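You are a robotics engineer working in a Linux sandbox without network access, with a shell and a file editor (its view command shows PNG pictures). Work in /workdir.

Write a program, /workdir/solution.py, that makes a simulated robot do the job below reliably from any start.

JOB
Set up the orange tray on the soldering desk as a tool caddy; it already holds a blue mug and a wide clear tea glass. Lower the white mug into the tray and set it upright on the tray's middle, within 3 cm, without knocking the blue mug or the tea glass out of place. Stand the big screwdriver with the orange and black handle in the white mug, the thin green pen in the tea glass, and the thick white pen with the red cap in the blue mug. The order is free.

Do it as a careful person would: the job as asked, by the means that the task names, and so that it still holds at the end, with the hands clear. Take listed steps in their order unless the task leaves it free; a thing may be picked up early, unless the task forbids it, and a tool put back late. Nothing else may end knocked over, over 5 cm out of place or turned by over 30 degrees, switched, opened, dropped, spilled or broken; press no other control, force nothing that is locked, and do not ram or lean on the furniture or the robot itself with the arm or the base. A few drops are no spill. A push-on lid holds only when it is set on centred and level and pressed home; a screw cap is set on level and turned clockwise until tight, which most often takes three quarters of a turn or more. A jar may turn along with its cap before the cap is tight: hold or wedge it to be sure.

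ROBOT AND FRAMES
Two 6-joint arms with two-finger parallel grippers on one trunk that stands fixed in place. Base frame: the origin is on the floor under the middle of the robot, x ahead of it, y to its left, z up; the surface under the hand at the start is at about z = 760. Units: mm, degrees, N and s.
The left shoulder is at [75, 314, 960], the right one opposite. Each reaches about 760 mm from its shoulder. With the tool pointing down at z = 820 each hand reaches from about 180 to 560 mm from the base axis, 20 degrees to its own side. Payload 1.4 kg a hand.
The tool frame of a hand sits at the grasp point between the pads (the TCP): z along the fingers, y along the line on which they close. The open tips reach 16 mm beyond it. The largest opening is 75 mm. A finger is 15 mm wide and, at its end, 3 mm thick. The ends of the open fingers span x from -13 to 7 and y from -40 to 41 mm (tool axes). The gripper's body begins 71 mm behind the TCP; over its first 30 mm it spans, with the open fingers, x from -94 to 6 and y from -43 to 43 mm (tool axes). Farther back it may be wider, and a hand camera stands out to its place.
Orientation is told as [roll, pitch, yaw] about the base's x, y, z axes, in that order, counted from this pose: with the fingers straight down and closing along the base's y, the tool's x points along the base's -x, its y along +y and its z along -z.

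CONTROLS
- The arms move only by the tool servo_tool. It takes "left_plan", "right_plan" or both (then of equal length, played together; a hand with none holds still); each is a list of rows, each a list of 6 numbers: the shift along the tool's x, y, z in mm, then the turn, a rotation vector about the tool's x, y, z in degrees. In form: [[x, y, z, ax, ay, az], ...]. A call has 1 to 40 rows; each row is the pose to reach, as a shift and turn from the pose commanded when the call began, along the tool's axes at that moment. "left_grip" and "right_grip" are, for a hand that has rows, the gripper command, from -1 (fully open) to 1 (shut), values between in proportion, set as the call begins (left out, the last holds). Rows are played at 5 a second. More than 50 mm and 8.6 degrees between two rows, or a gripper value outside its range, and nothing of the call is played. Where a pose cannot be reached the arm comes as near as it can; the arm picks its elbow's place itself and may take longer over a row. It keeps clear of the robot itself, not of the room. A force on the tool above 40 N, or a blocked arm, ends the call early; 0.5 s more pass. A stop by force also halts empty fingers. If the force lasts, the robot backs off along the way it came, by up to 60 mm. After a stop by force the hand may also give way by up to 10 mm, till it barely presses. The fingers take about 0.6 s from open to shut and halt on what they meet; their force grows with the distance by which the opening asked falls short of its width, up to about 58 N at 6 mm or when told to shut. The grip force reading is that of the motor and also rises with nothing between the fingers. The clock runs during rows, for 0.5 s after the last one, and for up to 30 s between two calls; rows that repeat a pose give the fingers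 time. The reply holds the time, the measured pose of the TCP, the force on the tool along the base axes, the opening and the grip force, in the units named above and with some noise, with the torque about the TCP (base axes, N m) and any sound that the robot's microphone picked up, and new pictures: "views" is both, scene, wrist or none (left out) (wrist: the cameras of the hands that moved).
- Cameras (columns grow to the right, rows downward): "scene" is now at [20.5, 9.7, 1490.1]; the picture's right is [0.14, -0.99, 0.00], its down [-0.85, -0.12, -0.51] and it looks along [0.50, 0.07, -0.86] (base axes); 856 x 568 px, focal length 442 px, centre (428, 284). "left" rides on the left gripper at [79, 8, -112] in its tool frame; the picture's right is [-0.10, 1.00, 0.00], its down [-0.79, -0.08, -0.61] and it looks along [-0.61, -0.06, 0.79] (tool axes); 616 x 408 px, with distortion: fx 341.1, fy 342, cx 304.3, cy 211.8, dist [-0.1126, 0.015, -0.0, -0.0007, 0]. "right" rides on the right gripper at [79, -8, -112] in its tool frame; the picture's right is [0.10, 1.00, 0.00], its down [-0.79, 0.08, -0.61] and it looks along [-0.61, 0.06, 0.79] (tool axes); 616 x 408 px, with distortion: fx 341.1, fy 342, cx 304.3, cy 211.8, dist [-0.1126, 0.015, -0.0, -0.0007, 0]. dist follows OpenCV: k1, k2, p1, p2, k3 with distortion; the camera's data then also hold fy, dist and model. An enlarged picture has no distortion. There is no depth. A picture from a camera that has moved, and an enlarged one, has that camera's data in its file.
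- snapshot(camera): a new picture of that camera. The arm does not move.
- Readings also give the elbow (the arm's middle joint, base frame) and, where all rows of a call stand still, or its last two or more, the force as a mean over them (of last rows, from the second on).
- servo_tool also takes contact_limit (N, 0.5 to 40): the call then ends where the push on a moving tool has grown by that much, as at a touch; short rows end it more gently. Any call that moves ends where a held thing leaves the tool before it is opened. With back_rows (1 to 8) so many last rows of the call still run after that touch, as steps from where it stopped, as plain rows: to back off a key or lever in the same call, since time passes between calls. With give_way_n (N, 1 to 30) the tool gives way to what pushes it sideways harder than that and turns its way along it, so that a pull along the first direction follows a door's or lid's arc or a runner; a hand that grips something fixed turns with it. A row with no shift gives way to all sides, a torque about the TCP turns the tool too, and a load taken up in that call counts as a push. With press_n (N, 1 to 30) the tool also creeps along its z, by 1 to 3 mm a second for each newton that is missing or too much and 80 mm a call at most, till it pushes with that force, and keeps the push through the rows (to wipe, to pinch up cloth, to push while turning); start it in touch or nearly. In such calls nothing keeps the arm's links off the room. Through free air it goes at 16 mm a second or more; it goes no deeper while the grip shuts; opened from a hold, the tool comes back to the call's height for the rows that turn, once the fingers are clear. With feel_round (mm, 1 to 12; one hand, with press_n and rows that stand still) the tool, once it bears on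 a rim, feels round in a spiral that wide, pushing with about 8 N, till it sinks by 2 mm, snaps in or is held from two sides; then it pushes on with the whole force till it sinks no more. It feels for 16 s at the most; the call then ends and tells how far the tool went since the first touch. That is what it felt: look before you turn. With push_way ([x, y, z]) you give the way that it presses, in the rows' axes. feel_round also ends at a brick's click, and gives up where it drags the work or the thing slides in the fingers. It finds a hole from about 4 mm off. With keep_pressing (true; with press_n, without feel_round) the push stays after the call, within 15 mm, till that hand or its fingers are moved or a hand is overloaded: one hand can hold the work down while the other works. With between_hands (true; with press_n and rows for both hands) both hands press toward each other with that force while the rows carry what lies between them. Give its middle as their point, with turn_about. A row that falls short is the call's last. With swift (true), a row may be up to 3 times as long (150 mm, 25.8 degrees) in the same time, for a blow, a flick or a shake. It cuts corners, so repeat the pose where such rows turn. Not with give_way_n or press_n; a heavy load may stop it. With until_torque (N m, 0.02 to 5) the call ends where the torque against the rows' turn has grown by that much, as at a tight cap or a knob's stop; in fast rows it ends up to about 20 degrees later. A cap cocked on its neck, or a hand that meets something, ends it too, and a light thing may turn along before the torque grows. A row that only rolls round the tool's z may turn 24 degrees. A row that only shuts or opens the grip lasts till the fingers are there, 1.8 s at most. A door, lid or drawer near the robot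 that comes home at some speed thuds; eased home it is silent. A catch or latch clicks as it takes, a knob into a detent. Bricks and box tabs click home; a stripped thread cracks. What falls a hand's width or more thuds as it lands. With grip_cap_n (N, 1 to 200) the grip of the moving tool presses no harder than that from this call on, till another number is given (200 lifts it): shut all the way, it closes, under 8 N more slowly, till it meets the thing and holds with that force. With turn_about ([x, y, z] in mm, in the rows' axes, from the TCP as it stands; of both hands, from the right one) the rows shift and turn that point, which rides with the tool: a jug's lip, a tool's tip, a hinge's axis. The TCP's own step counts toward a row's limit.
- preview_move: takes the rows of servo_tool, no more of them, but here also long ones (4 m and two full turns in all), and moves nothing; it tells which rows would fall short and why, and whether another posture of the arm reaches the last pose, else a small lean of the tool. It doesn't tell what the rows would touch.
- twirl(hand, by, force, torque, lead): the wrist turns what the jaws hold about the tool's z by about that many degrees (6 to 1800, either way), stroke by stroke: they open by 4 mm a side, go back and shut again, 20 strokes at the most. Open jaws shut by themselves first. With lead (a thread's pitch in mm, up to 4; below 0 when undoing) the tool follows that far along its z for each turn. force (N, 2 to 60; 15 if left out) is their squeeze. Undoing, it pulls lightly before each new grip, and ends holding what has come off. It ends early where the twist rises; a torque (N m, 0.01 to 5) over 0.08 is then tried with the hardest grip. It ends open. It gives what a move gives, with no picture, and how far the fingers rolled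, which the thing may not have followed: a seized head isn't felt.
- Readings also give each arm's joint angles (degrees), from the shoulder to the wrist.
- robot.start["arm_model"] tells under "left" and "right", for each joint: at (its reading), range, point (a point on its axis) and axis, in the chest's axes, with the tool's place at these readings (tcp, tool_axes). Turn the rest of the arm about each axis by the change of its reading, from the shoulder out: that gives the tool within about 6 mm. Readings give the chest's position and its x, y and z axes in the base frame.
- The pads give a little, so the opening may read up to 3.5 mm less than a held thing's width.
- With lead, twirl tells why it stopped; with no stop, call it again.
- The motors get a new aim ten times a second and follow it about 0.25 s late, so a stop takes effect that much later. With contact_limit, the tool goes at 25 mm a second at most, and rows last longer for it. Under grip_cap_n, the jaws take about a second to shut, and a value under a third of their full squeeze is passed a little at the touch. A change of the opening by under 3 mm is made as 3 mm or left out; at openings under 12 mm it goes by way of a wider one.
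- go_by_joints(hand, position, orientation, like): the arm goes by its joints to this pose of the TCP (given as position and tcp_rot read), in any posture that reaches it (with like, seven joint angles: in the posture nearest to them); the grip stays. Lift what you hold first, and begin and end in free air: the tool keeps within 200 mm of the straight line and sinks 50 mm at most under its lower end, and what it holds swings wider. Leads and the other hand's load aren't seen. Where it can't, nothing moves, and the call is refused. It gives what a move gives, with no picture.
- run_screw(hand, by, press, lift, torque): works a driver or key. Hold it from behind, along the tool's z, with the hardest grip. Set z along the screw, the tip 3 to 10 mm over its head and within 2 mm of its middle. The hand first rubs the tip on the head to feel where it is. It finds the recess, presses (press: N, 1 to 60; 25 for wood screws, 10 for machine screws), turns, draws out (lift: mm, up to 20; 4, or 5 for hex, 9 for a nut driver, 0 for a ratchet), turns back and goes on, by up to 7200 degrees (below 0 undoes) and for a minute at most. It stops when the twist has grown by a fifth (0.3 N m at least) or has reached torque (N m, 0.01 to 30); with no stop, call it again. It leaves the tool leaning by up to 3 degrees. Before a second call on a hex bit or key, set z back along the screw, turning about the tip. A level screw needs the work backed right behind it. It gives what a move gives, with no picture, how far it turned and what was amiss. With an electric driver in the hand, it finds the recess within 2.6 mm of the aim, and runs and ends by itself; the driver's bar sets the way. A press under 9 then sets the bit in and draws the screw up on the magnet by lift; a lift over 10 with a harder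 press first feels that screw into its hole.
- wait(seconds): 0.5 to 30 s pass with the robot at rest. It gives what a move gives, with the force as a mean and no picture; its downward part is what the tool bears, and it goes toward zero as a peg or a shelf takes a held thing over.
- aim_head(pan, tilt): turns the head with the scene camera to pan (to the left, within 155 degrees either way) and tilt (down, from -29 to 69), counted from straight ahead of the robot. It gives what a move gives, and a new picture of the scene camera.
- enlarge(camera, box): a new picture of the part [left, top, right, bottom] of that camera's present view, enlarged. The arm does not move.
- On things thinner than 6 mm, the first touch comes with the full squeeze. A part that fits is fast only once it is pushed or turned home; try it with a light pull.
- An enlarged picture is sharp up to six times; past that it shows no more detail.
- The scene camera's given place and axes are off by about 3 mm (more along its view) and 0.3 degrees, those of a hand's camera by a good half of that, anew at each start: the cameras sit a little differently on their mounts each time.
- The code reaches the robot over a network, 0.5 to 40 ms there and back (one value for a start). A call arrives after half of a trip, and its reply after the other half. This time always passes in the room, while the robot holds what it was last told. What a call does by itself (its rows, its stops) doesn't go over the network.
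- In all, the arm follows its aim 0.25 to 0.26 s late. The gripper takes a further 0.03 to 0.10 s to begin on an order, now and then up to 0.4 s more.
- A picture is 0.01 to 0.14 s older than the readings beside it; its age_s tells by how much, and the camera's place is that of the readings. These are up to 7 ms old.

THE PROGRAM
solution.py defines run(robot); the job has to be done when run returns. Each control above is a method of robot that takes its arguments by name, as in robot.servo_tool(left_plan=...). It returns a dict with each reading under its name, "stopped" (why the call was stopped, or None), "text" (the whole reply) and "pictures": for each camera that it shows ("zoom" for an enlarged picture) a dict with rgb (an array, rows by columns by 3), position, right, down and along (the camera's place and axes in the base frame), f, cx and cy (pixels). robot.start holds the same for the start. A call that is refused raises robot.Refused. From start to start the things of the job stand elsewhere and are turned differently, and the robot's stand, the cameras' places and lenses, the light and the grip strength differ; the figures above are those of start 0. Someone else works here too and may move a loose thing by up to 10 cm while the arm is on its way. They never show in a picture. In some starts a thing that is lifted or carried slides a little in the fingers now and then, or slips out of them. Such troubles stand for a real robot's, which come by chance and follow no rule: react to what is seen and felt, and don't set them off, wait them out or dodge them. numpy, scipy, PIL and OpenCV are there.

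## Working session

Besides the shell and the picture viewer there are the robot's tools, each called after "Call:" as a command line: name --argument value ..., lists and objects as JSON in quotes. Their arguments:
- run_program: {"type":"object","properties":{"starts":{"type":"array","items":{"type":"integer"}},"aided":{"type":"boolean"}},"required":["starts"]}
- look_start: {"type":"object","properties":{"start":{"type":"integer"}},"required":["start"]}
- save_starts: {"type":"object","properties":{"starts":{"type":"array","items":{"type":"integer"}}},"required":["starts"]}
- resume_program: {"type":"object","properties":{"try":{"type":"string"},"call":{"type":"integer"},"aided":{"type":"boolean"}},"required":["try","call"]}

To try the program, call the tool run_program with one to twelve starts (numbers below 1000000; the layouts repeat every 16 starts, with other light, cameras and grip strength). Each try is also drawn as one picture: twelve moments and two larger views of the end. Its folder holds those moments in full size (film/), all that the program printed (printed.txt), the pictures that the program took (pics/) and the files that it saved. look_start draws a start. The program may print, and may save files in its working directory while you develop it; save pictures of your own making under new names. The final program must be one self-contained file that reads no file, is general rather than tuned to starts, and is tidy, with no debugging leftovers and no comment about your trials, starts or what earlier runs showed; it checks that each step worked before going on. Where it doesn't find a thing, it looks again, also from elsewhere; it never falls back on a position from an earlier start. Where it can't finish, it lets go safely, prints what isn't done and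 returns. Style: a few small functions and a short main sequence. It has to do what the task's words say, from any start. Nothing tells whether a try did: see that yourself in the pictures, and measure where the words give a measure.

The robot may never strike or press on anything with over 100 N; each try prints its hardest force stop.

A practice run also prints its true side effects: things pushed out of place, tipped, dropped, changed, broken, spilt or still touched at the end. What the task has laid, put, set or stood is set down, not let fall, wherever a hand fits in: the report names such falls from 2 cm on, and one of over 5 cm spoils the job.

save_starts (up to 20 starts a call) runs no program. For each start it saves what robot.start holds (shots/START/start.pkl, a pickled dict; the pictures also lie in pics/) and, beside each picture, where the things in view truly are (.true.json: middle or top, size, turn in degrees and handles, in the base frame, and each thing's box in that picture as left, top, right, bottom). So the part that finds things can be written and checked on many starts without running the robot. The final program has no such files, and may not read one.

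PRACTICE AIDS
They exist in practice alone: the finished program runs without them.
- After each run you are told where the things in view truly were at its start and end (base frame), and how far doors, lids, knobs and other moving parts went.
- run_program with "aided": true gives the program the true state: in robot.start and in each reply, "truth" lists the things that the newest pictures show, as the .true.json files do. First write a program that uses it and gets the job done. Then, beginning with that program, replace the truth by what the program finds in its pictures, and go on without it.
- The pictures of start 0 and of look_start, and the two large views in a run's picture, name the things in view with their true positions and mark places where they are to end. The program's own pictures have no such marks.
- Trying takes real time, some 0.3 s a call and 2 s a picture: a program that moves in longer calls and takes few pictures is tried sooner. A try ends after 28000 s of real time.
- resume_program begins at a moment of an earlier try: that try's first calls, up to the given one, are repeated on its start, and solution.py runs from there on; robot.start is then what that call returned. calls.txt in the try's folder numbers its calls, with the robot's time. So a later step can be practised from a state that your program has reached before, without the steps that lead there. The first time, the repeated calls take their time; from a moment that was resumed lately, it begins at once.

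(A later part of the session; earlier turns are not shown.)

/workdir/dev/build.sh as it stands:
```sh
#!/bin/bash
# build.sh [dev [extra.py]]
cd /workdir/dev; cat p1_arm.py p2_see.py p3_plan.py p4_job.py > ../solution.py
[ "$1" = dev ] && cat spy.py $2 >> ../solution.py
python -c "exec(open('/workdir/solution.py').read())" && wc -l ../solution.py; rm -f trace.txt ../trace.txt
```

```bash
cd /workdir/dev; cat p4_job.py; cat drops.py; cat spy.py
```

```text
# ---------------------------------------------------------------- the job

def is_upright(place):
    return abs(place[2, 2]) > 0.5


class Desk:
    """Where the things are."""

    def __init__(self, robot):
        self.robot, self.scene, self.front = robot, None, 0
        self.places, self.clutter, self.stowed = {}, np.zeros((0, 3)), {}
        self.laid_anew, self.failed_grips = set(), []

    def room(self, without):
        return Room(self.clutter, {shape: place for shape, place in self.places.items() if shape is not without})

    def zoom(self, centre, half):
        u, v = self.scene.pixels(np.array([centre]))[0]
        size = half * self.scene.picture["f"] / norm(centre - self.scene.eye)
        rows, columns = self.scene.clear.shape
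        box = np.clip([u - 1.5 * size, v - size, u + 1.5 * size, v + size], 0, (columns, rows) * 2)
        return View(self.robot.enlarge(camera="scene", box=box.astype(int).tolist())["pictures"]["zoom"])

    def locate(self, shape, view, centre):
        """The poses in which a picture may show a thing: round a point, or in its cup."""
        cups = {cup: self.places[cup] for cup in CUPS.values() if cup in self.places and cup is not shape}
        if shape is GLASS:
            return [find_glass(view, self.places[TRAY])]
        if shape not in CUPS:
            return [find_mug(view, shape, centre, (170, 210), cups.values())]
        for mug in cups.keys() - {GLASS}:
            view.hide_wall(cups[mug])
        near_cup = CUPS[shape] in cups and norm(cups[CUPS[shape]][:3, 3] - centre) < 200
        return [find_lying(view, shape, centre, (210, 230)), find_standing(view, shape, cups[CUPS[shape]]) if near_cup else None]

    def look_for(self, shape, looks):
        """Notes where the pictures show a thing best.  Less shows of a stick that stands, so that gets a head start."""
        fits = [(view.score(shape, place[None])[0] + 0.15 * is_upright(place), place)
                for view, centre in looks for place in self.locate(shape, view, centre) if place is not None]
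        if fits:
            self.places[shape] = max(fits, key=lambda fit: fit[0])[1]
        self.stowed = {stick: self.places[stick] for stick in CUPS if self.is_done(stick)}

    def survey(self):
        """Finds the things anew with the head's camera."""
        for pan in (0, 35, -35):
            self.scene = View(self.robot.aim_head(pan=pan, tilt=55)["pictures"]["scene"])
            if (tray := find_tray(self.scene)) is not None:
                break
        else:
            self.places = {}
            raise Setback("the tray is not to be seen")
        spots = tray[:3, 3] + np.outer((0, -340, 330), (0, 1, 0))
        looks = [(self.zoom(spot + 25 * UP, half), spot) for spot, half in zip(spots, (190, 215, 215))]
        self.places = {TRAY: refine(looks[0][0], TRAY, tray, (3, 3, 0, 0, 0, 1)), **self.stowed}
        for shape in (GLASS, BLUE_MUG, WHITE_MUG, *CUPS):
            self.look_for(shape, looks[:1] if shape is GLASS else looks)
        self.front = find_front(self.scene)
        self.clutter = find_clutter(self.scene, self.places, self.front)

    def has_moved(self, shape, view):
        """Whether a picture shows a thing clearly better at some way from its place."""
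        place = self.places[shape]
        fits = np.array([refine(view, shape, place, (doubt, doubt, 0, 0, 0, 0), 1.5 * doubt ** 0.5) for doubt in (3, 40)])
        near, far = view.score(shape, fits)
        return far > near + 0.25 and norm((fits[1] - place)[:3, 3]) > 12 and view.match(shape, fits[1]) > 0.4

    def is_done(self, shape):
        if shape not in self.places:
            return False
        if shape is WHITE_MUG:
            return norm((self.places[shape] - self.places[TRAY])[:2, 3]) < 21
        return is_upright(self.places[shape])

    def is_due(self, shape):
        """The screwdriver waits for its mug, and the mug is not moved with the screwdriver in it."""
        if shape in (SCREWDRIVER, WHITE_MUG) and self.is_done(SCREWDRIVER):
            return False
        return not self.is_done(shape) and (shape is not SCREWDRIVER or self.is_done(WHITE_MUG))


class Worker(Arm):
    """An arm with its camera, and the thing that it holds; self.grip is the hand's pose in that thing's frame."""

    def __init__(self, robot, side, desk):
        super().__init__(robot, side)
        self.desk, self.held, self.grip, self.origin, self.parked = desk, None, None, None, False

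    def points(self):
        """Points on the hand and on what it holds, in the tool's frame."""
        load = [moved(inv(self.grip), self.held.skin[::3])] if self.held else []
        return np.vstack([*hand_parts(self.opening), *load])

    def rise_to(self, height):
        """Lifts the lowest point of the hand and its load to a height over the desk."""
        missing = DESK + height - moved(self.hand, self.points())[:, 2].min()
        if missing > 5:
            self.lift(missing)

    def travel(self, goal):
        """Goes by the arch that keeps clearest of everything, and what is held over the desk."""
        self.parked, self.shift = False, self.bias
        if norm(self.lag()[:3]) > 12 or norm(self.lag()[3:]) > 2:
            self.command = self.read_pose()
        room, points = self.desk.room(self.held), self.points()

        def cost(angles):
            path = self.hands_at(angles)
            sagged = raised(path, -12)
            clear = np.min([room.clearance(sagged, points), moved(sagged, points)[..., 2].min(1) - DESK, 30 * self.margin(path)], axis=0)
            over_edge = np.maximum(self.desk.front + 40 - path[:, 0, 3], 0) * bool(self.held)
            return ((30 - clear) ** 2).sum() + over_edge.sum() + path[:, 2, 3].max()

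        self.play(self.hands(min((self.sweep(goal, bow) for bow in range(0, 36, 4)), key=cost)))

    def view(self):
        self.play([self.command], views="wrist")
        view = View(self.reading["pictures"][self.side])
        view.camera = self.hand @ inv(self.read_pose()) @ view.camera
        return view.hide(self.hand, hand_parts(self.opening)[2 if self.held in CUPS else 0:3])

    def look_at(self, spot, tilt):
        outward = unit((spot - self.base) * (1, 1, 0))
        self.travel(self.within_reach(hand_pose(spot - 130 * outward + 270 * UP, heading_of(outward), tilt)))
        return self.view()

    def calibrate(self):
        """Learns once where the hand truly is, from how its camera sees the tray and the cups."""
        if self.offsets.any():
            return
        marks = {shape: place for shape, place in self.desk.places.items() if shape in (TRAY, GLASS, BLUE_MUG)}
        view, hand = self.look_at(marks[TRAY][:3, 3], 22), self.hand
        rows = optimise(lambda rows, gap: sum(view.score(shape, nudged(place, rows, hand), gap) for shape, place in marks.items()),
                        (8, 8, 8, 2.5, 2.5, 2.5), blur=14)
        if np.mean([view.match(shape, nudged(place, rows, hand)) for shape, place in marks.items()]) < 0.2:
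            raise Setback(f"the {self.side} hand's camera does not make out the tray")
        self.learn(hand @ inv(to_pose(rows)))

    def sight(self, shape, grip, doubt):
        """Finds a thing with the hand's camera.  It stands where it was surveyed, so a small shift is the hand's error."""
        view, place = self.view(), self.desk.places[shape]
        seen = refine(view, shape, place, (doubt, doubt, doubt, 0, 0, doubt / 2 * (shape in CUPS)), blur=2 * doubt)
        expected, found = ((each @ grip)[:3, 3] - view.eye for each in (place, seen))
        shift = expected - found * expected[2] / found[2]
        if view.match(shape, seen, 0.35) < 0.29 or norm(shift) > 25:
            raise Setback(f"the {shape.name} is no longer where it was")
        self.shift = self.shift + shift
        self.desk.places[shape] = pose(at=expected - found) @ seen

    def check_hold(self, target=None):
        """Finds, with the hand's camera and the head's, how the thing sits in the fingers and where the hand is.
        Returns by how many millimetres the thing has moved in the fingers."""
        shape, hand, place = self.held, self.hand, self.hand @ inv(self.grip)
        wrist, scene = self.view(), self.desk.zoom(middle(shape, place), 130)
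        scene.hide(hand, hand_parts(self.opening)).hide(pose(), self.limbs())
        if target and self.desk.has_moved(target, scene):
            raise Setback(f"the {target.name} is no longer where it was")

        def score(rows, gap):
            places = nudged(place, rows[:, :6], hand)
            return wrist.score(shape, places, gap) + scene.score(shape, pose(at=rows[:, 6:]) @ places, 1.5 * gap)

        fits = np.array([optimise(score, (slid, 1, slid / 2, 1.5, 1.5 * slid, 1.5, 5, 5, 4), 7, 0.012) for slid in (2.5, 10)])
        rows = fits[(score(fits, 2.0) - (0, 0.15)).argmax()]
        seen = nudged(place, rows[:6], hand)
        self.grip, self.shift = inv(seen) @ hand, self.shift + rows[6:]
        return norm(moved(seen, shape.skin) - moved(place, shape.skin), axis=1).max()

    def touch_down(self, stick, grip):
        """Brings the open fingers down on the desk on both sides of a stick; returns the grip that they will have."""
        for _ in range(3):
            above = self.lower(self.desk.places[stick] @ grip)
            if not -20 < above < 12:
                raise Setback(f"the fingers do not reach the desk beside the {stick.name}")
            self.shift = self.shift - above * UP
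            self.sight(stick, grip, 3)
            _, aside, along = (inv(self.desk.places[stick]) @ self.hand - grip)[:3, 3]
            if abs(aside) < 7 and abs(along) < 6:
                return pose(at=along * UP) @ grip
            self.lift(30)
        raise Setback(f"the fingers do not come to stand round the {stick.name}")

    def take(self, shape, grip):
        is_mug, places = shape is WHITE_MUG, self.desk.places
        self.set_opening(spread_for(shape))
        over = pose((places[shape] @ grip)[:3, :3], middle(shape, places[shape])) @ pose(at=(15, 0, -155 if is_mug else -105))
        self.travel(self.within_reach(over))
        self.sight(shape, grip, 7)
        self.settle(self.within_reach(raised(places[shape] @ grip, 80 if is_mug else 45)))
        self.sight(shape, grip, 3)
        if is_mug:
            self.settle(raised(places[shape] @ grip, 62))
            self.settle(places[shape] @ grip, contact_limit=12)
        else:
            grip = self.touch_down(shape, grip)
        self.set_opening(0)
        if self.opening < 3:
            raise Setback(f"the fingers missed the {shape.name}")
        self.held, self.grip, self.origin = shape, grip, places[shape]
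        self.lift(115 if is_mug else 55)
        if self.check_hold() > 25:
            raise Setback(f"the {shape.name} has slid in the fingers")

    def put(self, goals):
        room = self.desk.room(self.held)
        for _ in range(4):
            merits = goals.rate(self, room, self.grip)
            if merits.max() == -np.inf:
                break
            entry, end = goals.entries[merits.argmax()], goals.ends[merits.argmax()]
            self.travel(raised(entry, 25) @ self.grip)
            if self.check_hold(goals.target) > 15:
                continue
            self.settle(entry @ self.grip)
            above = self.lower(end @ self.grip, unit((entry - end)[:3, 3]))
            if above < 22:
                self.desk.places[self.held] = end
                return self.let_go()
            self.lift((entry - end)[2, 3] - above)
        raise Setback(f"the {self.held.name} does not go down into its place")

    def let_go(self):
        self.held = None
        self.set_opening(self.opening + 14, rise=8)
        self.lift(90)

    def clear_away(self):
        """Sets down what the hand still holds where it came from, and takes the arm out of the way."""
        if self.held and self.opening > 3:
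            self.rise_to(120)
            self.travel(raised(self.origin, 60) @ self.grip)
            self.lower(self.origin @ self.grip)
            self.let_go()
        if not self.parked:
            self.held = None
            self.rise_to(170)
            self.travel(hand_pose((200, 560 * self.sign, 960), 50 * self.sign, 0))
            self.parked = True


def search(desk, arms, shape):
    """Looks for a thing that the head's camera has missed with the hands' cameras, from above the tray and beside it."""
    for aside in (-40, 40, -300, 300, -550, 550):
        if shape not in desk.places and TRAY in desk.places:
            spot = desk.places[TRAY][:3, 3] + (0, aside, 0)
            arm = arms[aside < 0]
            arm.calibrate()
            arm.set_opening(75)
            desk.look_for(shape, [(arm.look_at(spot, 14), spot)])
            arm.clear_away()
    if shape not in desk.places:
        raise Setback(f"the {shape.name} is nowhere to be seen")


def bring(desk, arms, shape):
    """Takes a thing to its place, or first to where it can be gripped for that."""
    for each in (shape, CUPS.get(shape, shape)):
        search(desk, arms, each)
    if desk.is_done(shape):
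        return
    arm = min(arms, key=lambda arm: norm(arm.base - middle(shape, desk.places[shape])))
    arm.calibrate()
    grip, goals = plan_stick(arm, desk, shape) if shape in CUPS else plan_mug(arm, desk)
    if grip is None:
        raise Setback(f"no grip on the {shape.name} can be reached")
    desk.failed_grips.append((shape, grip))
    arm.take(shape, grip)
    arm.put(goals)
    desk.failed_grips.pop()
    if goals.target is None:
        desk.laid_anew.add(shape)


def attempt(robot, step, *arguments):
    """Runs a step; returns whether it went through."""
    try:
        step(*arguments)
    except (Setback, robot.Refused) as setback:
        print("Setback:", setback)
        return False
    return True


def take_stock(robot, desk, arms):
    for step in (*(arm.clear_away for arm in arms), desk.survey):
        any(attempt(robot, step) for _ in range(3))


def run(robot):
    desk, things = Desk(robot), (WHITE_MUG, *CUPS)
    arms = [Worker(robot, side, desk) for side in ("left", "right")]
    take_stock(robot, desk, arms)
    for shape in 3 * things:
        for _ in range(3):
            if desk.is_due(shape):
                attempt(robot, bring, desk, arms, shape)
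                take_stock(robot, desk, arms)
    print("Not in place:", ", ".join(shape.name for shape in things if not desk.is_done(shape)) or "nothing")

# ======== DEV ONLY: deliberate drops ========
DROPS, RNG = {}, np.random.default_rng()
_play, _travel = Worker.play, Worker.travel
def travel(self, goal):
    self.carrying = self.held in CUPS and DROPS.get(self.held, 0) < 2
    try: _travel(self, goal)
    finally: self.carrying = False
def play(self, commands, **o):
    if getattr(self, 'carrying', False):
        c = np.array(commands); far = norm(c[:, :3, 3] - (self.origin @ self.grip)[:3, 3], axis=1) > RNG.uniform(90, 300)
        if far.any():
            k = max(far.argmax(), 1); DROPS[self.held] = DROPS.get(self.held, 0) + 1
            _play(self, c[:k]); say('DROP', self.held.name, 'from', middle(self.held, self.hand @ inv(self.grip)).round(), 'origin', middle(self.held, self.origin).round())
            STATE['dropped'] = self.held; self.held = None
            _play(self, c[k - 1:k + 2], **{self.side + '_grip': -0.3})
            raise Setback('test drop')
    _play(self, commands, **o)
Worker.play, Worker.travel = play, travel
def a_landed(d, *a, **k):
    s = STATE.pop('dropped', None)
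    if s:
        T = [t for t in STATE['alltruth'] if t['name'] == NAMES[s.name]]
        say('LANDED', s.name, T[-1]['centre'] if T else None, 'tray', d.places[TRAY][:2, 3].round(), 'seen', middle(s, d.places[s]).round() if s in d.places else None)
wrap(Desk, 'survey', a_landed, lambda *a: STATE.update(alltruth=[]))


# ======== DEV ONLY ========
import pickle, time, traceback, sys, resource
np.set_printoptions(precision=1, suppress=True, linewidth=200)
LOG, SHOTS, STATE = [], [], {'n': 0, 'truth': None, 't': 0}
class Spy:
    def __init__(s, r): s._r = r; s.start = r.start; s.Refused = r.Refused
    def __getattr__(s, k):
        def call(**a):
            rep = getattr(s._r, k)(**a); STATE['n'] += 1; STATE['t'] = rep.get('t', STATE['t'])
            if rep.get('truth'): STATE['truth'] = rep['truth']; STATE['alltruth'] = STATE.get('alltruth', [])[-200:] + rep['truth']
            if rep.get('heard'): print('SOUND', rep['heard'])
            for x in rep:
                if 'out of reach' in x: say('SHORT', rep[x][:110])
            if rep.get('stopped'): say('STOPPED', rep['stopped'])
            LOG.append((k, a, {x: y for x, y in rep.items() if x not in ('pictures', 'truth', 'text')}))
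            return rep
        return call
OUT = open('trace.txt', 'w')
def say(*a): _print(f"[{STATE['n']} t{STATE['t']:.0f}]", *a, file=OUT, flush=True)
_print = print
def print(*a): say(*a); _print(*a)
def overlay(tag, view, items):
    im = view.picture['rgb'].copy()
    im[view.clear < .5] = im[view.clear < .5] // 4 * 3 + np.uint8((0, 0, 50))
    for shape, place, *col in items:
        if place is None: continue
        for u, v in view.pixels(shape.outline(place[None], view.eye, 0.01)[0][0]):
            if abs(u) < 5000 and abs(v) < 5000: cv2.circle(im, (int(u * 16), int(v * 16)), 22, col[0] if col else (0, 255, 255), -1, cv2.LINE_AA, 4)
    im = cv2.resize(im, (616, 408), interpolation=cv2.INTER_AREA)
    cv2.putText(im, f"{STATE['n']} {tag}", (4, 16), 0, .55, (0, 0, 0), 3); cv2.putText(im, f"{STATE['n']} {tag}", (4, 16), 0, .55, (255, 255, 0), 1)
    SHOTS.append(cv2.imencode('.jpg', im[..., ::-1])[1])
VIEWS, CASES = [], []
def pack(v): return dict(picture={k: (cv2.imencode('.png', x)[1] if k == 'rgb' else x) for k, x in v.picture.items()}, camera=v.camera, clear=np.packbits(v.clear > .5))
def wrap(cls, name, after, before=None, views=False):
    f = getattr(cls, name)
    def g(self, *a, **k):
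        if views: VIEWS.clear()
        pre = before(self, *a, **k) if before else None; r = None; ok = False
        try:
            r = f(self, *a, **k); ok = True
            return r
        finally:
            try: after(self, pre, r if ok else 'FAILED', list(VIEWS), *a, **k)
            except Exception: traceback.print_exc(file=sys.stdout)
            if views: VIEWS.clear()
    setattr(cls, name, g)
_vi = View.__init__
def _init(self, *a, **k): _vi(self, *a, **k); VIEWS.append(self)
View.__init__ = _init
NAMES = {'orange tray': 'dispatch tray', 'tea glass': 'tea glass', 'screwdriver': 'cross screwdriver', 'green pen': 'pen', 'white pen': 'flux pen', 'white mug': 'mug', 'blue mug': 'mug'}
def case(kind, views, **k): CASES.append(dict(kind=kind, n=STATE['n'], views=[pack(v) for v in views], truth=STATE['truth'], **k))
def named(P): return {s.name: p for s, p in P.items()}
def centre_of(s, p): return moved(p, np.array([(18, 0, 47.5) if s is WHITE_MUG else (0, 0, s.length / 2)]))[0]
def a_survey(d, pre, r, V, *a, **k):
    case('survey', V, places=named(d.places), clutter=d.clutter, front=d.front)
    say('survey', r if r is not None else '', f'front {d.front:.0f}', '|'.join(f"{s.name.split()[-1][:3] if s in (TRAY, GLASS, SCREWDRIVER) else s.name[0] + s.name[-3:]} {middle(s, p).round(0).astype(int).tolist()} {heading_of(p[:3, 2] if s in CUPS else p[:3, 0]):.0f} m{max(v.match(s, p) for v in V[1:]):.2f}".replace(', ', ',') for s, p in d.places.items()))
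    for v in V[1:3]:
        overlay('survey', v, list(d.places.items()) + ([(HANDLE, d.places[WHITE_MUG])] if WHITE_MUG in d.places else []))
wrap(Desk, 'survey', a_survey, views=True)
def recam(v, arm): v.camera = arm.hand @ inv(arm.read_pose()) @ pose(np.array([v.picture[k] for k in ('right', 'down', 'along')]).T, v.picture['position'])
def a_cal(arm, pre, r, V):
    if not V: return
    P = arm.desk.places; v = V[-1]; case('calibrate', V, places=named(P), side=arm.side, read=arm.read_pose(), hand=arm.hand)
    recam(v, arm)
    say('calibrate', arm.side, arm.offsets[3:], arm.bias, 'err', arm.hand[:3, 3] - arm.read_pose()[:3, 3], [f'{v.match(s, P[s]):.2f}' for s in (TRAY, GLASS, BLUE_MUG) if s in P]); overlay('calibrate', v, list(P.items()))
wrap(Worker, 'calibrate', a_cal, views=True)
def a_sight(arm, pre, r, V, shape, *a, **k):
    P = arm.desk.places; v = V[-1]; case('sight', V, shape=shape.name, before=pre[1], after=P.get(shape), hand0=pre[0], hand=arm.hand, args=a, opening=arm.opening, read=arm.read_pose(), side=arm.side, shift=arm.shift.copy())
    recam(v, arm); seen = refine(v, shape, P[shape], (3, 3, 6, 0, 0, 1))
    say('sight', shape.name, r if r is not None else '', 'shift', arm.shift, f'turn {to_row(P[shape] @ inv(pre[1]))[5]:.1f} m{v.match(shape, seen):.2f} dz {(seen - P[shape])[2, 3]:.1f}')
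    overlay('sight', v, [(shape, seen)])
wrap(Worker, 'sight', a_sight, lambda arm, shape, *a, **k: (arm.hand, arm.desk.places[shape]), views=True)
def a_hold(arm, pre, r, V, *a, **k):
    shape = pre[2]
    if len(V) < 2: return
    case('hold', V, shape=shape.name, hand0=pre[0], grip0=pre[1], hand=arm.hand, grip=arm.grip, opening=arm.opening, places=named(arm.desk.places), read=arm.read_pose(), side=arm.side, shift=arm.shift.copy())
    recam(V[0], arm); place = arm.hand @ inv(arm.grip); mid = centre_of(shape, place)
    T = [np.array(t['centre']) - mid for t in STATE['truth'] or [] if t['name'] == NAMES[shape.name] and 'centre' in t]
    say('hold', shape.name, r if isinstance(r, str) else f'{r:.0f}', 'in hand', to_row(inv(arm.grip) @ pre[1]), 'shift', arm.shift, *[f'{v.match(shape, place):.2f}/{v.contrast(shape, place[None], 2.)[2].mean():.1f}' for v in V], 'w', arm.opening, 'err', min(T, key=norm).round() if T else '')
    for v in V: overlay('hold', v, [(shape, place)])
wrap(Worker, 'check_hold', a_hold, lambda arm, *a, **k: (arm.hand, arm.grip, arm.held), views=True)
def a_lower(arm, pre, r, V, goal, *a, **k):
    say('lower ->', r if isinstance(r, str) else round(r), 'off', (arm.hand - goal)[:2, 3], 'rot', to_row(inv(goal) @ arm.hand)[3:], 'z', pre[1], [round(l[2][arm.side + '_position'][2]) for l in LOG[pre[0]:]], 'F', [l[2][arm.side + '_wrist_force'][2] for l in LOG[pre[0]:]])
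wrap(Arm, 'lower', a_lower, lambda arm, *a, **k: (len(LOG), round(arm.read_pose()[2, 3])))
wrap(Arm, 'set_opening', lambda arm, pre, r, V, w, **k: w == 0 and say('shut ->', arm.opening))
wrap(Arm, 'settle', lambda arm, pre, r, V, goal, *a, **k: (r or norm((arm.hand - goal)[:3, 3] * (1, 1, .4)) > 4) and say('settle', r, len(LOG) - pre, (arm.hand - goal)[:3, 3]), lambda *a, **k: len(LOG))
wrap(Worker, 'take', lambda *a, **k: None, lambda arm, shape, grip: say('TAKE', shape.name, arm.side, 'joints', arm.joints(arm.desk.places[shape] @ grip).round(), 'grip', grip[:3, 3].round(), grip[:3, 2].round(2) * 100))
wrap(Worker, 'let_go', lambda *a, **k: None, lambda arm: say('LET GO joints', arm.joints(arm.hand).round(), arm.hand[:3, 3].round(), f'tilt {np.degrees(np.arccos(-arm.hand[2, 2])):.0f}'))
def a_look(d, pre, r, V, shape, looks):
    if len(looks) == 1 and 'dist' in looks[0][0].picture:
        say('search', shape.name, d.places[shape][:3, 3] if shape in d.places else None); case('search', [looks[0][0]], shape=shape.name, places=named(d.places), spot=looks[0][1]); overlay('search', looks[0][0], list(d.places.items())); VIEWS.clear()
wrap(Desk, 'look_for', a_look)
_run = run
def run(robot):
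    t0 = time.process_time()
    try: _run(Spy(robot))
    except Exception: traceback.print_exc(file=sys.stdout)
    say('cpu', round(time.process_time() - t0), 'MB', resource.getrusage(0).ru_maxrss // 1024)
    pickle.dump((LOG, CASES), open('log.pkl', 'wb'))
    for i in range(0, len(SHOTS), 9):
        ims = [cv2.imdecode(s, 1) for s in SHOTS[i:i + 9]]; ims += [ims[0] * 0] * (-len(ims) % 3)
        cv2.imwrite(f'sheet{i // 9}.jpg', np.vstack([np.hstack(ims[k:k + 3]) for k in range(0, len(ims), 3)]))
```

```bash
cd /workdir/dev; ./build.sh; ls ../runs | tail -12; grep -n "" ../runs/025_start13/trace.txt | cut -c1-260 | sed -n 1,200p
```

```text
958 ../solution.py
024_start35
024_start36
024_start37
024_start38
024_start39
024_start40
025_start13
025_start3
025_start4
025_start7
025_start8
025_start9
1:[8 t14] survey  front 305 tra [456,49,775] 0 m0.33|gla [467,-49,809] 0 m0.87|bmug [460,151,810] 0 m0.59|wmug [465,286,810] 0 m0.47|wpen [354,-318,768] 79 m0.82|gpen [454,-262,765] -92 m0.89|scr [518,-255,772] -97 m0.61
2:[10 t26] calibrate left [ 1.9 -0.  -2.3] [23.6 10.8 -1.5] err [15.7 13.6 -2.9] ['0.37', '0.38', '0.48']
3:[10 t26] TAKE white mug left joints [ 3. 36. 93. 39. -9. 37.] grip [15. 33. 60.] [ 21. -15. -97.]
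4:[13 t31] sight white mug  shift [18.3  9.6 -1.5] turn 0.0 m0.48 dz -0.8
5:[15 t34] sight white mug  shift [19.1  7.1 -1.5] turn 0.0 m0.44 dz -1.0
6:[19 t41] shut -> 9.4
7:[22 t46] hold white mug 5 in hand [-2.4 -0.9  1.2 -0.4 -1.3 -0.4] shift [17.4  5.1 -1.2] 0.29/0.6 0.67/0.8 w 9.4 err [-12.  -1.  -4.]
8:[25 t51] hold white mug 5 in hand [-2.1  0.2  1.3  0.3  2.5 -1.1] shift [21.6  9.1 -1.4] 0.39/0.6 0.88/0.8 w 9.4 err [-13.   0.  -2.]
9:[31 t66] lower -> 3 off [ 1.1 -0.2] rot [-0.9 -1.3  0.2] z 937 [891, 848, 830, 830] F [-1.5, -0.7, 2.2, 2.4]
10:[31 t66] LET GO joints [-28.  45.  76.  44. -10.  37.] [478.  75. 827.] tilt 17
11:[39 t80] survey  front 305 tra [456,53,775] 0 m0.35|gla [467,-49,809] 0 m0.86|bmug [460,151,810] 0 m0.58|wmug [453,46,810] -24 m0.77|wpen [354,-318,768] 79 m0.81|gpen [454,-262,765] -92 m0.89|scr [518,-255,772] -97 m0.62
12:[41 t92] calibrate right [ 1.   2.  -2.1] [21.1 -2.  -1.5] err [15.2 -1.6 -2.2] ['0.41', '0.78', '0.60']
13:[41 t92] TAKE white pen right joints [ 25.  45. 104.  50. -24. -50.] grip [  9.  -0. 117.] [-87.   0. -50.]
14:[44 t100] sight white pen  shift [20.  -5.  -1.5] turn -0.2 m0.81 dz 2.5
15:[47 t103] sight white pen  shift [19.  -6.8 -1.5] turn 0.2 m0.83 dz -0.0
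16:[50 t111] lower -> 1 off [ 0.4 -0.2] rot [0.5 0.5 0.1] z 823 [792, 781, 781] F [1.9, 5.4, 6.3]
17:[51 t111] sight white pen  shift [18.6 -7.5 -2.9] turn -0.3 m0.85 dz -0.2
18:[52 t114] shut -> 16.1
19:[55 t117] hold white pen 2 in hand [ 0.5  0.2  0.3  0.  -1.  -0. ] shift [17.5 -7.4 -3.2] 0.85/0.7 0.78/0.6 w 16.1 err [-13.   5.   0.]
20:[56 t120] DROP white pen from [ 416. -235.  867.] origin [ 353. -317.  768.]
21:[57 t121] Setback: test drop
22:[63 t130] survey  front 305 tra [456,52,775] 0 m0.32|gla [467,-49,809] 0 m0.87|bmug [460,151,810] 0 m0.59|wmug [453,46,810] -24 m0.76|wpen [411,-222,768] 73 m0.79|gpen [463,-262,765] -100 m0.89|scr [518,-255,772] -97 m0.63
23:[63 t130] LANDED white pen [396.0, -218.0, 767.0] tray [456.  52.] seen [ 411. -222.  768.]
24:[63 t130] TAKE white pen right joints [-16.  34. 125.  21.  30.  91.] grip [ 9.  0. 12.] [-87.   0.  50.]
25:[66 t143] sight white pen  shift [20.3 -7.7 -1.5] turn -0.2 m0.73 dz 0.6
26:[68 t145] sight white pen  shift [19.3 -6.  -1.5] turn -0.0 m0.68 dz -1.4
27:[71 t153] lower -> -2 off [-0.7  0.6] rot [0.5 1.5 0.9] z 818 [786, 772, 772] F [2.6, 5.0, 6.5]
28:[72 t154] sight white pen  shift [19.  -7.3  0.7] turn 0.0 m0.61 dz 4.0
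29:[73 t156] shut -> 14.0
30:[76 t159] hold white pen 4 in hand [ 1.5  0.5  0.3 -0.4 -2.   0.2] shift [16.5 -7.9  0.1] 0.61/0.6 0.85/0.8 w 14.0 err [-13.   3.  -0.]
31:[77 t163] DROP white pen from [ 458. -176.  899.] origin [ 411. -222.  768.]
32:[78 t164] Setback: test drop
33:[84 t171] survey  front 305 tra [456,53,775] 0 m0.35|gla [467,-49,809] 0 m0.86|bmug [460,151,810] 0 m0.59|wmug [453,46,810] -24 m0.76|wpen [447,-191,768] 91 m0.82|gpen [463,-263,765] -100 m0.86|scr [518,-255,772] -97 m0.63
34:[84 t171] LANDED white pen [431.0, -188.0, 767.0] tray [456.  53.] seen [ 447. -191.  768.]
35:[84 t171] TAKE white pen right joints [ 13.  41.  99.  39.   6. 102.] grip [  9.   0. 108.] [-99.   0.  10.]
36:[87 t184] sight white pen  shift [20.1 -9.2 -1.5] turn -0.7 m0.80 dz 1.4
37:[89 t187] sight white pen  shift [19.4 -8.5 -1.5] turn -0.0 m0.61 dz 1.4
38:[92 t194] lower -> -2 off [0.1 0.4] rot [-0.1  0.1  0.2] z 822 [786, 775, 775] F [0.6, 4.1, 5.6]
39:[93 t195] sight white pen  shift [18.1 -6.2  0.2] turn 0.2 m0.41 dz -2.1
40:[94 t197] shut -> 15.7
41:[97 t200] hold white pen 6 in hand [-1.6  1.1 -0.3 -0.3  2.8 -0.4] shift [16.4 -6.5  0. ] 0.56/0.9 0.53/0.2 w 15.7 err [-13.   3.   2.]
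42:[101 t212] hold white pen 6 in hand [ 2.2  0.2  0.1 -0.1 -3.   0.4] shift [18.7 -8.2 -1.1] 0.76/0.9 0.61/0.3 w 15.7 err [-12.   4.   1.]
43:[105 t221] lower -> 0 off [0.3 0.1] rot [ 0.3 -0.1 -0.8] z 825 [796, 778, 778] F [1.0, 5.6, 5.8]
44:[105 t221] LET GO joints [ 20.  39. 102.  40.  -6. -69.] [ 421. -229.  776.] tilt 6
45:[113 t237] survey  front 305 tra [456,53,775] 0 m0.35|gla [467,-49,809] 0 m0.87|bmug [460,151,810] 0 m0.58|wmug [453,46,810] -24 m0.76|wpen [423,-182,768] -91 m0.83|gpen [463,-263,765] -100 m0.89|scr [518,-255,772] -97 m0.63
46:[113 t237] TAKE green pen right joints [-19.  47.  99.  40.  30.  80.] grip [ 12.  -0. 122.] [-87.   0. -50.]
47:[116 t248] sight green pen  shift [19.8 -9.5 -1.5] turn 0.5 m0.90 dz -3.9
48:[118 t251] sight green pen  shift [19.1 -9.5 -1.5] turn 0.2 m0.96 dz -0.2
49:[121 t258] lower -> -1 off [0.9 0.5] rot [-0.5  0.7  0.3] z 820 [784, 772, 772] F [1.3, 5.2, 5.7]
50:[122 t259] sight green pen  shift [18.5 -9.  -0.1] turn 0.0 m0.89 dz 0.6
51:[123 t262] shut -> 10.8
52:[126 t265] hold green pen 1 in hand [ 0.6 -0.1 -0.2  0.2 -0.1 -0.1] shift [18.2 -8.7  0.1] 0.96/0.7 0.89/0.7 w 10.8 err [-14.   4.  -2.]
53:[127 t268] DROP green pen from [ 472. -236.  849.] origin [ 463. -263.  765.]
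54:[128 t269] Setback: test drop
55:[134 t277] survey  front 305 tra [456,49,775] 0 m0.33|gla [467,-49,809] 0 m0.86|bmug [460,151,810] 0 m0.59|wmug [453,46,810] -24 m0.76|wpen [423,-182,768] -91 m0.83|gpen [444,-240,765] -97 m0.86|scr [518,-255,772] -97 m0.62
56:[134 t277] LANDED green pen [429.0, -234.0, 765.0] tray [456.  49.] seen [ 444. -240.  765.]
57:[134 t277] TAKE green pen right joints [-17.  44. 104.  37.  30.  79.] grip [ 12.  -0. 122.] [-87.   0. -50.]
58:[137 t289] sight green pen  shift [19.9 -8.9 -1.5] turn 0.6 m0.90 dz -2.3
59:[139 t292] sight green pen  shift [19.2 -9.  -1.5] turn 0.1 m0.96 dz -0.8
60:[142 t299] lower -> -2 off [0.3 0.3] rot [0.1 0.9 0.6] z 817 [785, 772, 772] F [2.2, 4.9, 6.8]
61:[143 t300] sight green pen  shift [18.2 -8.5  0.2] turn 0.2 m0.90 dz 1.5
62:[144 t302] shut -> 11.2
63:[147 t306] hold green pen 3 in hand [ 0.2  1.2 -0.3 -0.7 -0.3  0.3] shift [18.1 -8.9  0.5] 0.97/0.7 0.93/0.7 w 11.2 err [-14.   4.  -2.]
64:[148 t310] DROP green pen from [ 453. -178.  901.] origin [ 443. -240.  765.]
65:[149 t311] Setback: test drop
66:[155 t319] survey  front 305 tra [456,53,775] 0 m0.35|gla [467,-49,809] 0 m0.86|bmug [460,151,810] 0 m0.59|wmug [453,46,810] -24 m0.76|wpen [400,-182,768] -91 m0.82|gpen [463,-105,765] -9 m0.64|scr [518,-255,772] -98 m0.61
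67:[155 t319] LANDED green pen [446.0, -103.0, 766.0] tray [456.  53.] seen [ 463. -105.  765.]
68:[155 t319] TAKE green pen right joints [22. 78. 27. 82. -0. 31.] grip [13. -1. 91.] [-99.   7. -10.]
69:[158 t333] sight green pen  shift [23.3 -6.  -1.5] turn -0.4 m0.65 dz -3.5
70:[160 t336] settle FAILED 2 [-10.9   2.5  44.9]
71:[160 t336] Setback: the arm fell short
72:[161 t339] Setback: the arm fell short
73:[167 t350] survey  front 305 tra [456,49,775] 0 m0.33|gla [467,-49,809] 0 m0.85|bmug [460,151,810] 0 m0.59|wmug [453,46,810] -24 m0.76|wpen [400,-182,768] -91 m0.82|gpen [463,-105,765] -9 m0.63|scr [518,-255,772] -98 m0.61
74:[167 t350] TAKE screwdriver right joints [-8. 52. 81. 47. 15. 89.] grip [  1.  -0. 155.] [-95.   0. -31.]
75:[170 t364] sight screwdriver  shift [ 22.2 -10.3  -1.5] turn 0.5 m0.89 dz 5.7
76:[172 t366] sight screwdriver  shift [21.4 -9.7 -1.5] turn 0.1 m0.89 dz 4.1
77:[175 t375] lower -> 1 off [-0.2  0.4] rot [-0.5  0.1  0.4] z 822 [782, 774, 774] F [1.6, 4.6, 4.7]
78:[176 t375] sight screwdriver  shift [20.2 -9.8 -2.2] turn 0.7 m0.68 dz 3.2
79:[177 t378] shut -> 33.6
80:[180 t381] hold screwdriver 10 in hand [ 2.3  0.8 -1.7 -1.1  0.1  3.2] shift [18.3 -8.6 -1.2] 0.64/0.7 0.88/0.6 w 33.6 err [-14.   4.  -0.]
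81:[181 t384] DROP screwdriver from [ 537. -229.  893.] origin [ 518. -255.  772.]
82:[182 t385] SOUND thud
83:[182 t385] Setback: test drop
84:[188 t393] survey  front 305 tra [456,51,775] 0 m0.11|gla [467,-49,809] 0 m0.85|bmug [460,151,810] 0 m0.59|wmug [453,46,810] -24 m0.76|wpen [400,-182,768] -91 m0.82|gpen [463,-105,765] -9 m0.62|scr [677,-220,772] -64 m0.47
85:[188 t393] LANDED screwdriver [644.0, -188.0, 768.0] tray [456.  51.] seen [ 677. -220.  772.]
86:[188 t393] TAKE screwdriver right joints [  12.   86.   14.   61.  -10. -104.] grip [  9.   3. 153.] [-94. -27.  21.]
87:[191 t410] sight screwdriver  shift [ 25.1 -10.   -1.5] turn 1.1 m0.69 dz 1.7
88:[193 t413] sight screwdriver  shift [25.  -8.7 -1.5] turn -0.4 m0.63 dz 5.3
89:[196 t421] lower -> 0 off [0.7 0.3] rot [ 0.   0.7 -0.8] z 833 [799, 788, 788] F [0.6, 4.2, 4.7]
90:[197 t422] sight screwdriver  shift [ 25.6 -10.9  -2. ] turn 0.2 m0.56 dz 7.4
91:[198 t424] shut -> 32.2
92:[201 t427] hold screwdriver 4 in hand [ 1.8  0.7 -0.5 -0.4  1.5  0.9] shift [26.3 -8.8 -1.8] 0.55/0.8 0.82/0.2 w 32.2 err [-23.   4.   0.]
93:[202 t430] DROP screwdriver from [ 666. -216.  863.] origin [ 676. -220.  772.]
94:[203 t431] Setback: test drop
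95:[209 t442] survey  front 305 tra [456,53,775] 0 m0.35|gla [467,-49,809] 0 m0.86|bmug [460,151,810] 0 m0.59|wmug [453,46,810] -24 m0.76|wpen [400,-182,768] -91 m0.82|gpen [463,-105,765] -9 m0.63
96:[209 t442] LANDED screwdriver [675.0, -153.0, 768.0] tray [456.  53.] seen None
97:[212 t457] search screwdriver [700.8 -51.8 765.4]
98:[213 t464] Setback: no grip on the screwdriver can be reached
99:[217 t465] survey  front 305 tra [456,53,775] 0 m0.35|gla [467,-49,809] 0 m0.86|bmug [460,151,810] 0 m0.58|wmug [453,46,810] -24 m0.76|wpen [400,-182,768] -91 m0.82|gpen [463,-105,765] -9 m0.63
100:[217 t465] TAKE white pen right joints [-10.  39. 115.  31.  30.  80.] grip [  9.  -0. 117.] [-87.   0. -50.]
101:[220 t480] sight white pen  shift [20.7 -8.  -1.5] turn 0.2 m0.74 dz -1.2
102:[222 t482] sight white pen  shift [19.7 -6.7 -1.5] turn -0.4 m0.73 dz -6.6
103:[225 t490] lower -> -1 off [0.3 1. ] rot [0.3 1.3 0.1] z 818 [783, 773, 772] F [0.8, 5.9, 6.7]
104:[226 t491] sight white pen  shift [19.3 -7.9 -0.1] turn 0.0 m0.77 dz -1.4
105:[227 t493] shut -> 15.4
106:[230 t496] hold white pen 4 in hand [ 0.1  0.6  0.2 -0.4 -1.7  0.3] shift [19.2 -6.6 -0.9] 0.83/0.7 0.77/0.8 w 15.4 err [-15.   3.   1.]
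107:[234 t509] hold white pen 2 in hand [ 1.2 -0.1  0.5  0.3  0.1 -0.4] shift [19.2 -2.3 -3.2] 0.78/0.7 0.77/0.7 w 15.4 err [-12.  -3.   1.]
108:[239 t524] lower -> 1 off [3.5 3.7] rot [ 0.6 -2.8 -1.1] z 1014 [961, 909, 894, 894] F [2.0, 1.7, 3.4, 3.0]
109:[239 t524] LET GO joints [ 45.  43.  83.  -0.  14. -11.] [463. 151. 888.] tilt 56
110:[247 t539] survey  front 305 tra [456,49,775] 0 m0.33|gla [467,-49,809] 0 m0.86|bmug [460,151,810] 0 m0.42|wmug [453,46,810] -24 m0.76|wpen [482,158,829] -157 m0.61|gpen [463,-105,765] -9 m0.63
111:[247 t539] TAKE green pen right joints [24. 51. 78. 42. -7. 33.] grip [12.  0. 87.] [-98.  -0.  21.]
112:[250 t554] sight green pen  shift [23.7 -6.7 -1.5] turn -0.7 m0.62 dz -7.3
113:[253 t558] settle None 3 [-5.6  1.5 11.7]
114:[254 t558] sight green pen  shift [22.  -4.6 -1.5] turn -0.2 m0.73 dz -7.9
115:[255 t562] lower -> 56 off [12.7 11.4] rot [-5.3 -4.8  0.6] z 835 [835] F [6.3]
116:[255 t562] Setback: the fingers do not reach the desk beside the green pen
117:[261 t574] survey  front 310 tra [478,62,775] 5 m0.40|wpen [496,172,829] -156 m0.62|gla [504,-26,809] 0 m0.82|bmug [474,163,810] 0 m0.45|wmug [476,58,810] -20 m0.80|gpen [463,-104,765] -10 m0.75
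118:[261 t574] TAKE green pen right joints [ 29.  40. 101.  15. -18.  34.] grip [12.  0. 83.] [-87.  -0.  50.]
119:[264 t591] sight green pen  shift [25.6 -6.1 -1.5] turn -0.3 m0.62 dz -5.9
120:[267 t595] sight green pen  shift [22.7 -4.9 -1.5] turn -0.1 m0.68 dz -5.2
121:[269 t600] lower -> 27 off [ 4.3 -1.6] rot [-0.3 -1.7  0.5] z 826 [812, 808] F [3.8, 5.7]
122:[269 t600] Setback: the fingers do not reach the desk beside the green pen
123:[275 t613] survey  front 305 tra [478,62,775] 4 m0.40|wpen [496,172,829] -156 m0.61|gla [504,-26,809] 0 m0.82|bmug [475,163,810] 0 m0.47|wmug [476,58,810] -20 m0.80|gpen [463,-104,765] -10 m0.75|scr [692,-187,772] -99 m0.42
124:[275 t613] TAKE green pen right joints [18. 65. 52. 64. 10. 28.] grip [14.  2. 92.] [-98. -14. -10.]
125:[278 t628] sight green pen  shift [22.5 -6.8 -1.5] turn -0.4 m0.64 dz -3.4
126:[280 t631] sight green pen  shift [21.2 -7.3 -1.5] turn 0.7 m0.80 dz -3.9
127:[283 t639] lower -> -1 off [0.1 0.6] rot [-0.6 -0.7  0.6] z 824 [791, 778, 778] F [2.1, 3.7, 4.0]
128:[284 t640] sight green pen  shift [20.  -7.  -0.7] turn -0.1 m0.76 dz -3.9
129:[285 t642] shut -> 10.1
130:[288 t645] hold green pen 2 in hand [-1.2  0.8  0.  -0.3 -0.7 -0.1] shift [20.3 -8.5 -0.1] 0.87/0.8 0.87/0.6 w 10.1 err [-16.   2.   1.]
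131:[291 t652] hold green pen 3 in hand [ 1.   0.2  0.3 -0.1  1.8  0.2] shift [19.3 -8.9 -0.3] 0.81/0.8 0.88/0.7 w 10.1 err [-13.   5.   2.]
132:[296 t662] lower -> -2 off [1.3 0.1] rot [ 0.3  0.4 -0.3] z 824 [794, 778, 778] F [2.1, 3.3, 5.6]
133:[296 t662] LET GO joints [  3.  50.  81.  57.  -1. -62.] [ 450. -324.  777.] tilt 9
134:[304 t676] survey  front 305 tra [478,62,775] 4 m0.40|wpen [496,172,829] -156 m0.61|gla [504,-26,809] 0 m0.82|bmug [474,163,810] 0 m0.45|wmug [476,58,810] -20 m0.76|gpen [441,-338,765] 64 m0.86
135:[307 t692] search screwdriver [701.4 -52.7 765.4]
136:[308 t700] TAKE screwdriver right joints [  3.  85.  14.  64.   6. 100.] grip [  9.   3. 157.] [-94. -27. -21.]
137:[311 t710] sight screwdriver  shift [17.5 -6.5 -1.5] turn -0.2 m0.67 dz 6.6
138:[313 t712] sight screwdriver  shift [17.  -3.9 -1.5] turn -0.6 m0.68 dz 4.1
139:[316 t720] lower -> -1 off [-0.4  0.8] rot [ 0.8  1.2 -0.2] z 828 [794, 784, 783] F [0.1, 3.9, 4.5]
140:[317 t721] sight screwdriver  shift [15.9 -2.8 -0.8] turn 0.3 m0.59 dz 4.4
141:[318 t723] shut -> 33.2
142:[318 t723] Setback: row 1 steps farther than a row can; nothing moved
143:[318 t723] Setback: row 1 steps farther than a row can; nothing moved
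144:[318 t723] Setback: row 1 steps farther than a row can; nothing moved
145:[318 t723] Setback: row 1 steps farther than a row can; nothing moved
146:[322 t724] survey  front 305 tra [478,62,775] 4 m0.40|wpen [496,172,829] -156 m0.61|gla [504,-26,809] 0 m0.82|bmug [475,163,810] 0 m0.47|wmug [476,57,810] -20 m0.70|gpen [441,-338,765] 64 m0.69
147:[325 t740] search screwdriver [706.3 -52.6 765.4]
148:[329 t757] lower -> 3 off [1.2 0.7] rot [-1.1  0.8 -0.7] z 853 [798, 787, 787] F [0.7, 3.6, 5.8]
149:[329 t757] LET GO joints [  3.  85.  14.  63.   7. 100.] [ 679. -205.  785.] tilt 20
150:[333 t771] Setback: no grip on the screwdriver can be reached
151:[337 t772] survey  front 305 tra [478,62,775] 4 m0.40|wpen [496,172,829] -156 m0.61|gla [504,-26,809] 0 m0.83|bmug [474,163,810] 0 m0.45|wmug [476,58,810] -20 m0.80|gpen [441,-338,765] 64 m0.87|scr [695,-187,772] -99 m0.56
152:[337 t772] TAKE screwdriver right joints [-1. 87. 14. 61. 19. 98.] grip [ 10.   3. 159.] [-88. -25. -41.]
153:[340 t787] sight screwdriver  shift [ 26.8 -11.2  -1.5] turn 0.3 m0.86 dz 4.6
154:[342 t789] sight screwdriver  shift [ 25.7 -10.8  -1.5] turn 0.6 m0.88 dz 6.5
155:[345 t797] lower -> -1 off [-2.4  0.8] rot [1.2 0.7 1.3] z 826 [796, 783, 782] F [1.3, 3.7, 4.6]
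156:[346 t798] sight screwdriver  shift [ 25.  -11.1  -0.7] turn -0.0 m0.74 dz 5.3
157:[347 t800] shut -> 33.6
158:[350 t803] hold screwdriver 11 in hand [ 1.7  0.6 -1.9  1.   1.8 -2.8] shift [ 20.7 -10.1  -1.7] 0.63/0.7 0.68/0.6 w 33.6 err [-16.   2.  -8.]
159:[353 t808] hold screwdriver 4 in hand [ 0.2 -0.2 -1.   0.2  1.  -0.4] shift [16.4 -5.  -0.5] 0.68/0.7 0.81/0.6 w 33.6 err [-11.   1. -10.]
160:[358 t818] lower -> 1 off [2.5 1.4] rot [-1.1  1.7  0.2] z 824 [792, 782, 781] F [1.2, 3.1, 4.4]
161:[358 t818] LET GO joints [-18.  51.  85.  34.  25.  72.] [ 532. -340.  783.] tilt 27
162:[366 t832] survey  front 305 tra [478,62,775] 4 m0.40|wpen [496,172,830] -156 m0.60|gla [504,-26,809] 0 m0.82|bmug [474,163,810] 0 m0.43|wmug [476,57,810] -20 m0.71|gpen [441,-338,765] 64 m0.87|scr [540,-318,772] -91 m0.56
163:[366 t832] TAKE green pen right joints [ 14.  56.  77.  57. -23. -46.] grip [ 15.  -2. 122.] [-90.  13. -41.]
164:[369 t846] sight green pen  shift [22.2 -8.  -1.5] turn 0.8 m0.93 dz 0.0
165:[371 t848] sight green pen  shift [21.4 -9.  -1.5] turn 0.1 m0.95 dz 0.1
166:[374 t856] lower -> 0 off [-0.2 -0.5] rot [ 0.4  0.5 -0.1] z 827 [797, 783, 783] F [1.8, 4.6, 5.5]
167:[375 t857] sight green pen  shift [20.6 -8.6 -1.4] turn -0.2 m0.89 dz -0.5
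168:[376 t859] shut -> 10.5
169:[379 t862] hold green pen 4 in hand [ 1.5  1.4  0.1 -0.8 -2.1 -0.2] shift [19.9 -9.7 -1.8] 0.94/0.7 0.96/0.4 w 10.5 err [-15.   6.   3.]
170:[382 t868] hold green pen 7 in hand [-0.9  0.5 -0.7 -0.   3.2 -0.8] shift [21.6 -6.1 -1.7] 0.82/0.7 0.73/0.7 w 10.5 err [-16.  -0.   2.]
171:[389 t885] lower -> 4 off [2.5 1.8] rot [ 0.6 -2.5 -0.6] z 1007 [966, 917, 897, 897] F [1.3, 2.2, 3.9, 4.8]
172:[389 t885] LET GO joints [ 24.  31.  98.   4.  33. -30.] [507. -20. 894.] tilt 55
173:[396 t898] survey  front 305 tra [478,62,775] 4 m0.41|wpen [496,172,829] -156 m0.61|gla [504,-25,809] 0 m0.65|bmug [474,163,810] 0 m0.45|wmug [476,57,810] -20 m0.73|gpen [514,-13,831] 80 m0.72|scr [540,-318,772] -91 m0.55
174:[396 t898] TAKE screwdriver right joints [  -9.   61.   60.   64.   27. -100.] grip [  1.   0. 156.] [-87.   0. -50.]
175:[399 t914] sight screwdriver  shift [ 23.  -10.4  -1.5] turn 0.7 m0.55 dz 1.5
176:[401 t916] sight screwdriver  shift [ 22.2 -10.7  -1.5] turn -0.1 m0.48 dz 2.0
177:[404 t924] lower -> 1 off [0.8 0.1] rot [ 0.  -0.3 -0.7] z 815 [788, 776, 775] F [1.6, 4.4, 4.8]
178:[405 t925] sight screwdriver  shift [22.4 -7.6 -2.5] turn -0.3 m0.39 dz 0.7
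179:[406 t927] shut -> 32.9
180:[409 t930] hold screwdriver 12 in hand [-0.6 -0.1 -0.2  2.2  0.2  3.9] shift [20.6 -4.6 -0.1] 0.25/0.9 0.83/0.6 w 32.9 err [-16.   4.  -6.]
181:[412 t937] hold screwdriver 7 in hand [-0.2  0.3 -0.4  0.8  2.4  1.3] shift [17.4 -2.5 -3.5] 0.24/0.9 0.73/0.3 w 32.9 err [-10.  -3.  -6.]
182:[417 t952] lower -> 8 off [1.  0.3] rot [-0.4  2.3 -0.1] z 1048 [987, 953, 938, 938] F [0.4, 0.7, 2.0, 3.7]
183:[417 t952] LET GO joints [  57.   54.   63.   49.  -54. -115.] [483.  56. 929.] tilt 55
184:[425 t969] survey  front 305 tra [478,62,775] 4 m0.40|wpen [496,172,829] -156 m0.61|gpen [514,-13,830] 81 m0.72|gla [504,-25,809] 0 m0.67|bmug [474,163,810] 0 m0.44|wmug [475,58,810] -20 m0.75|scr [521,50,889] -5 m0.74
185:[425 t969] Not in place: nothing
186:[425 t969] cpu 175 MB 363
```

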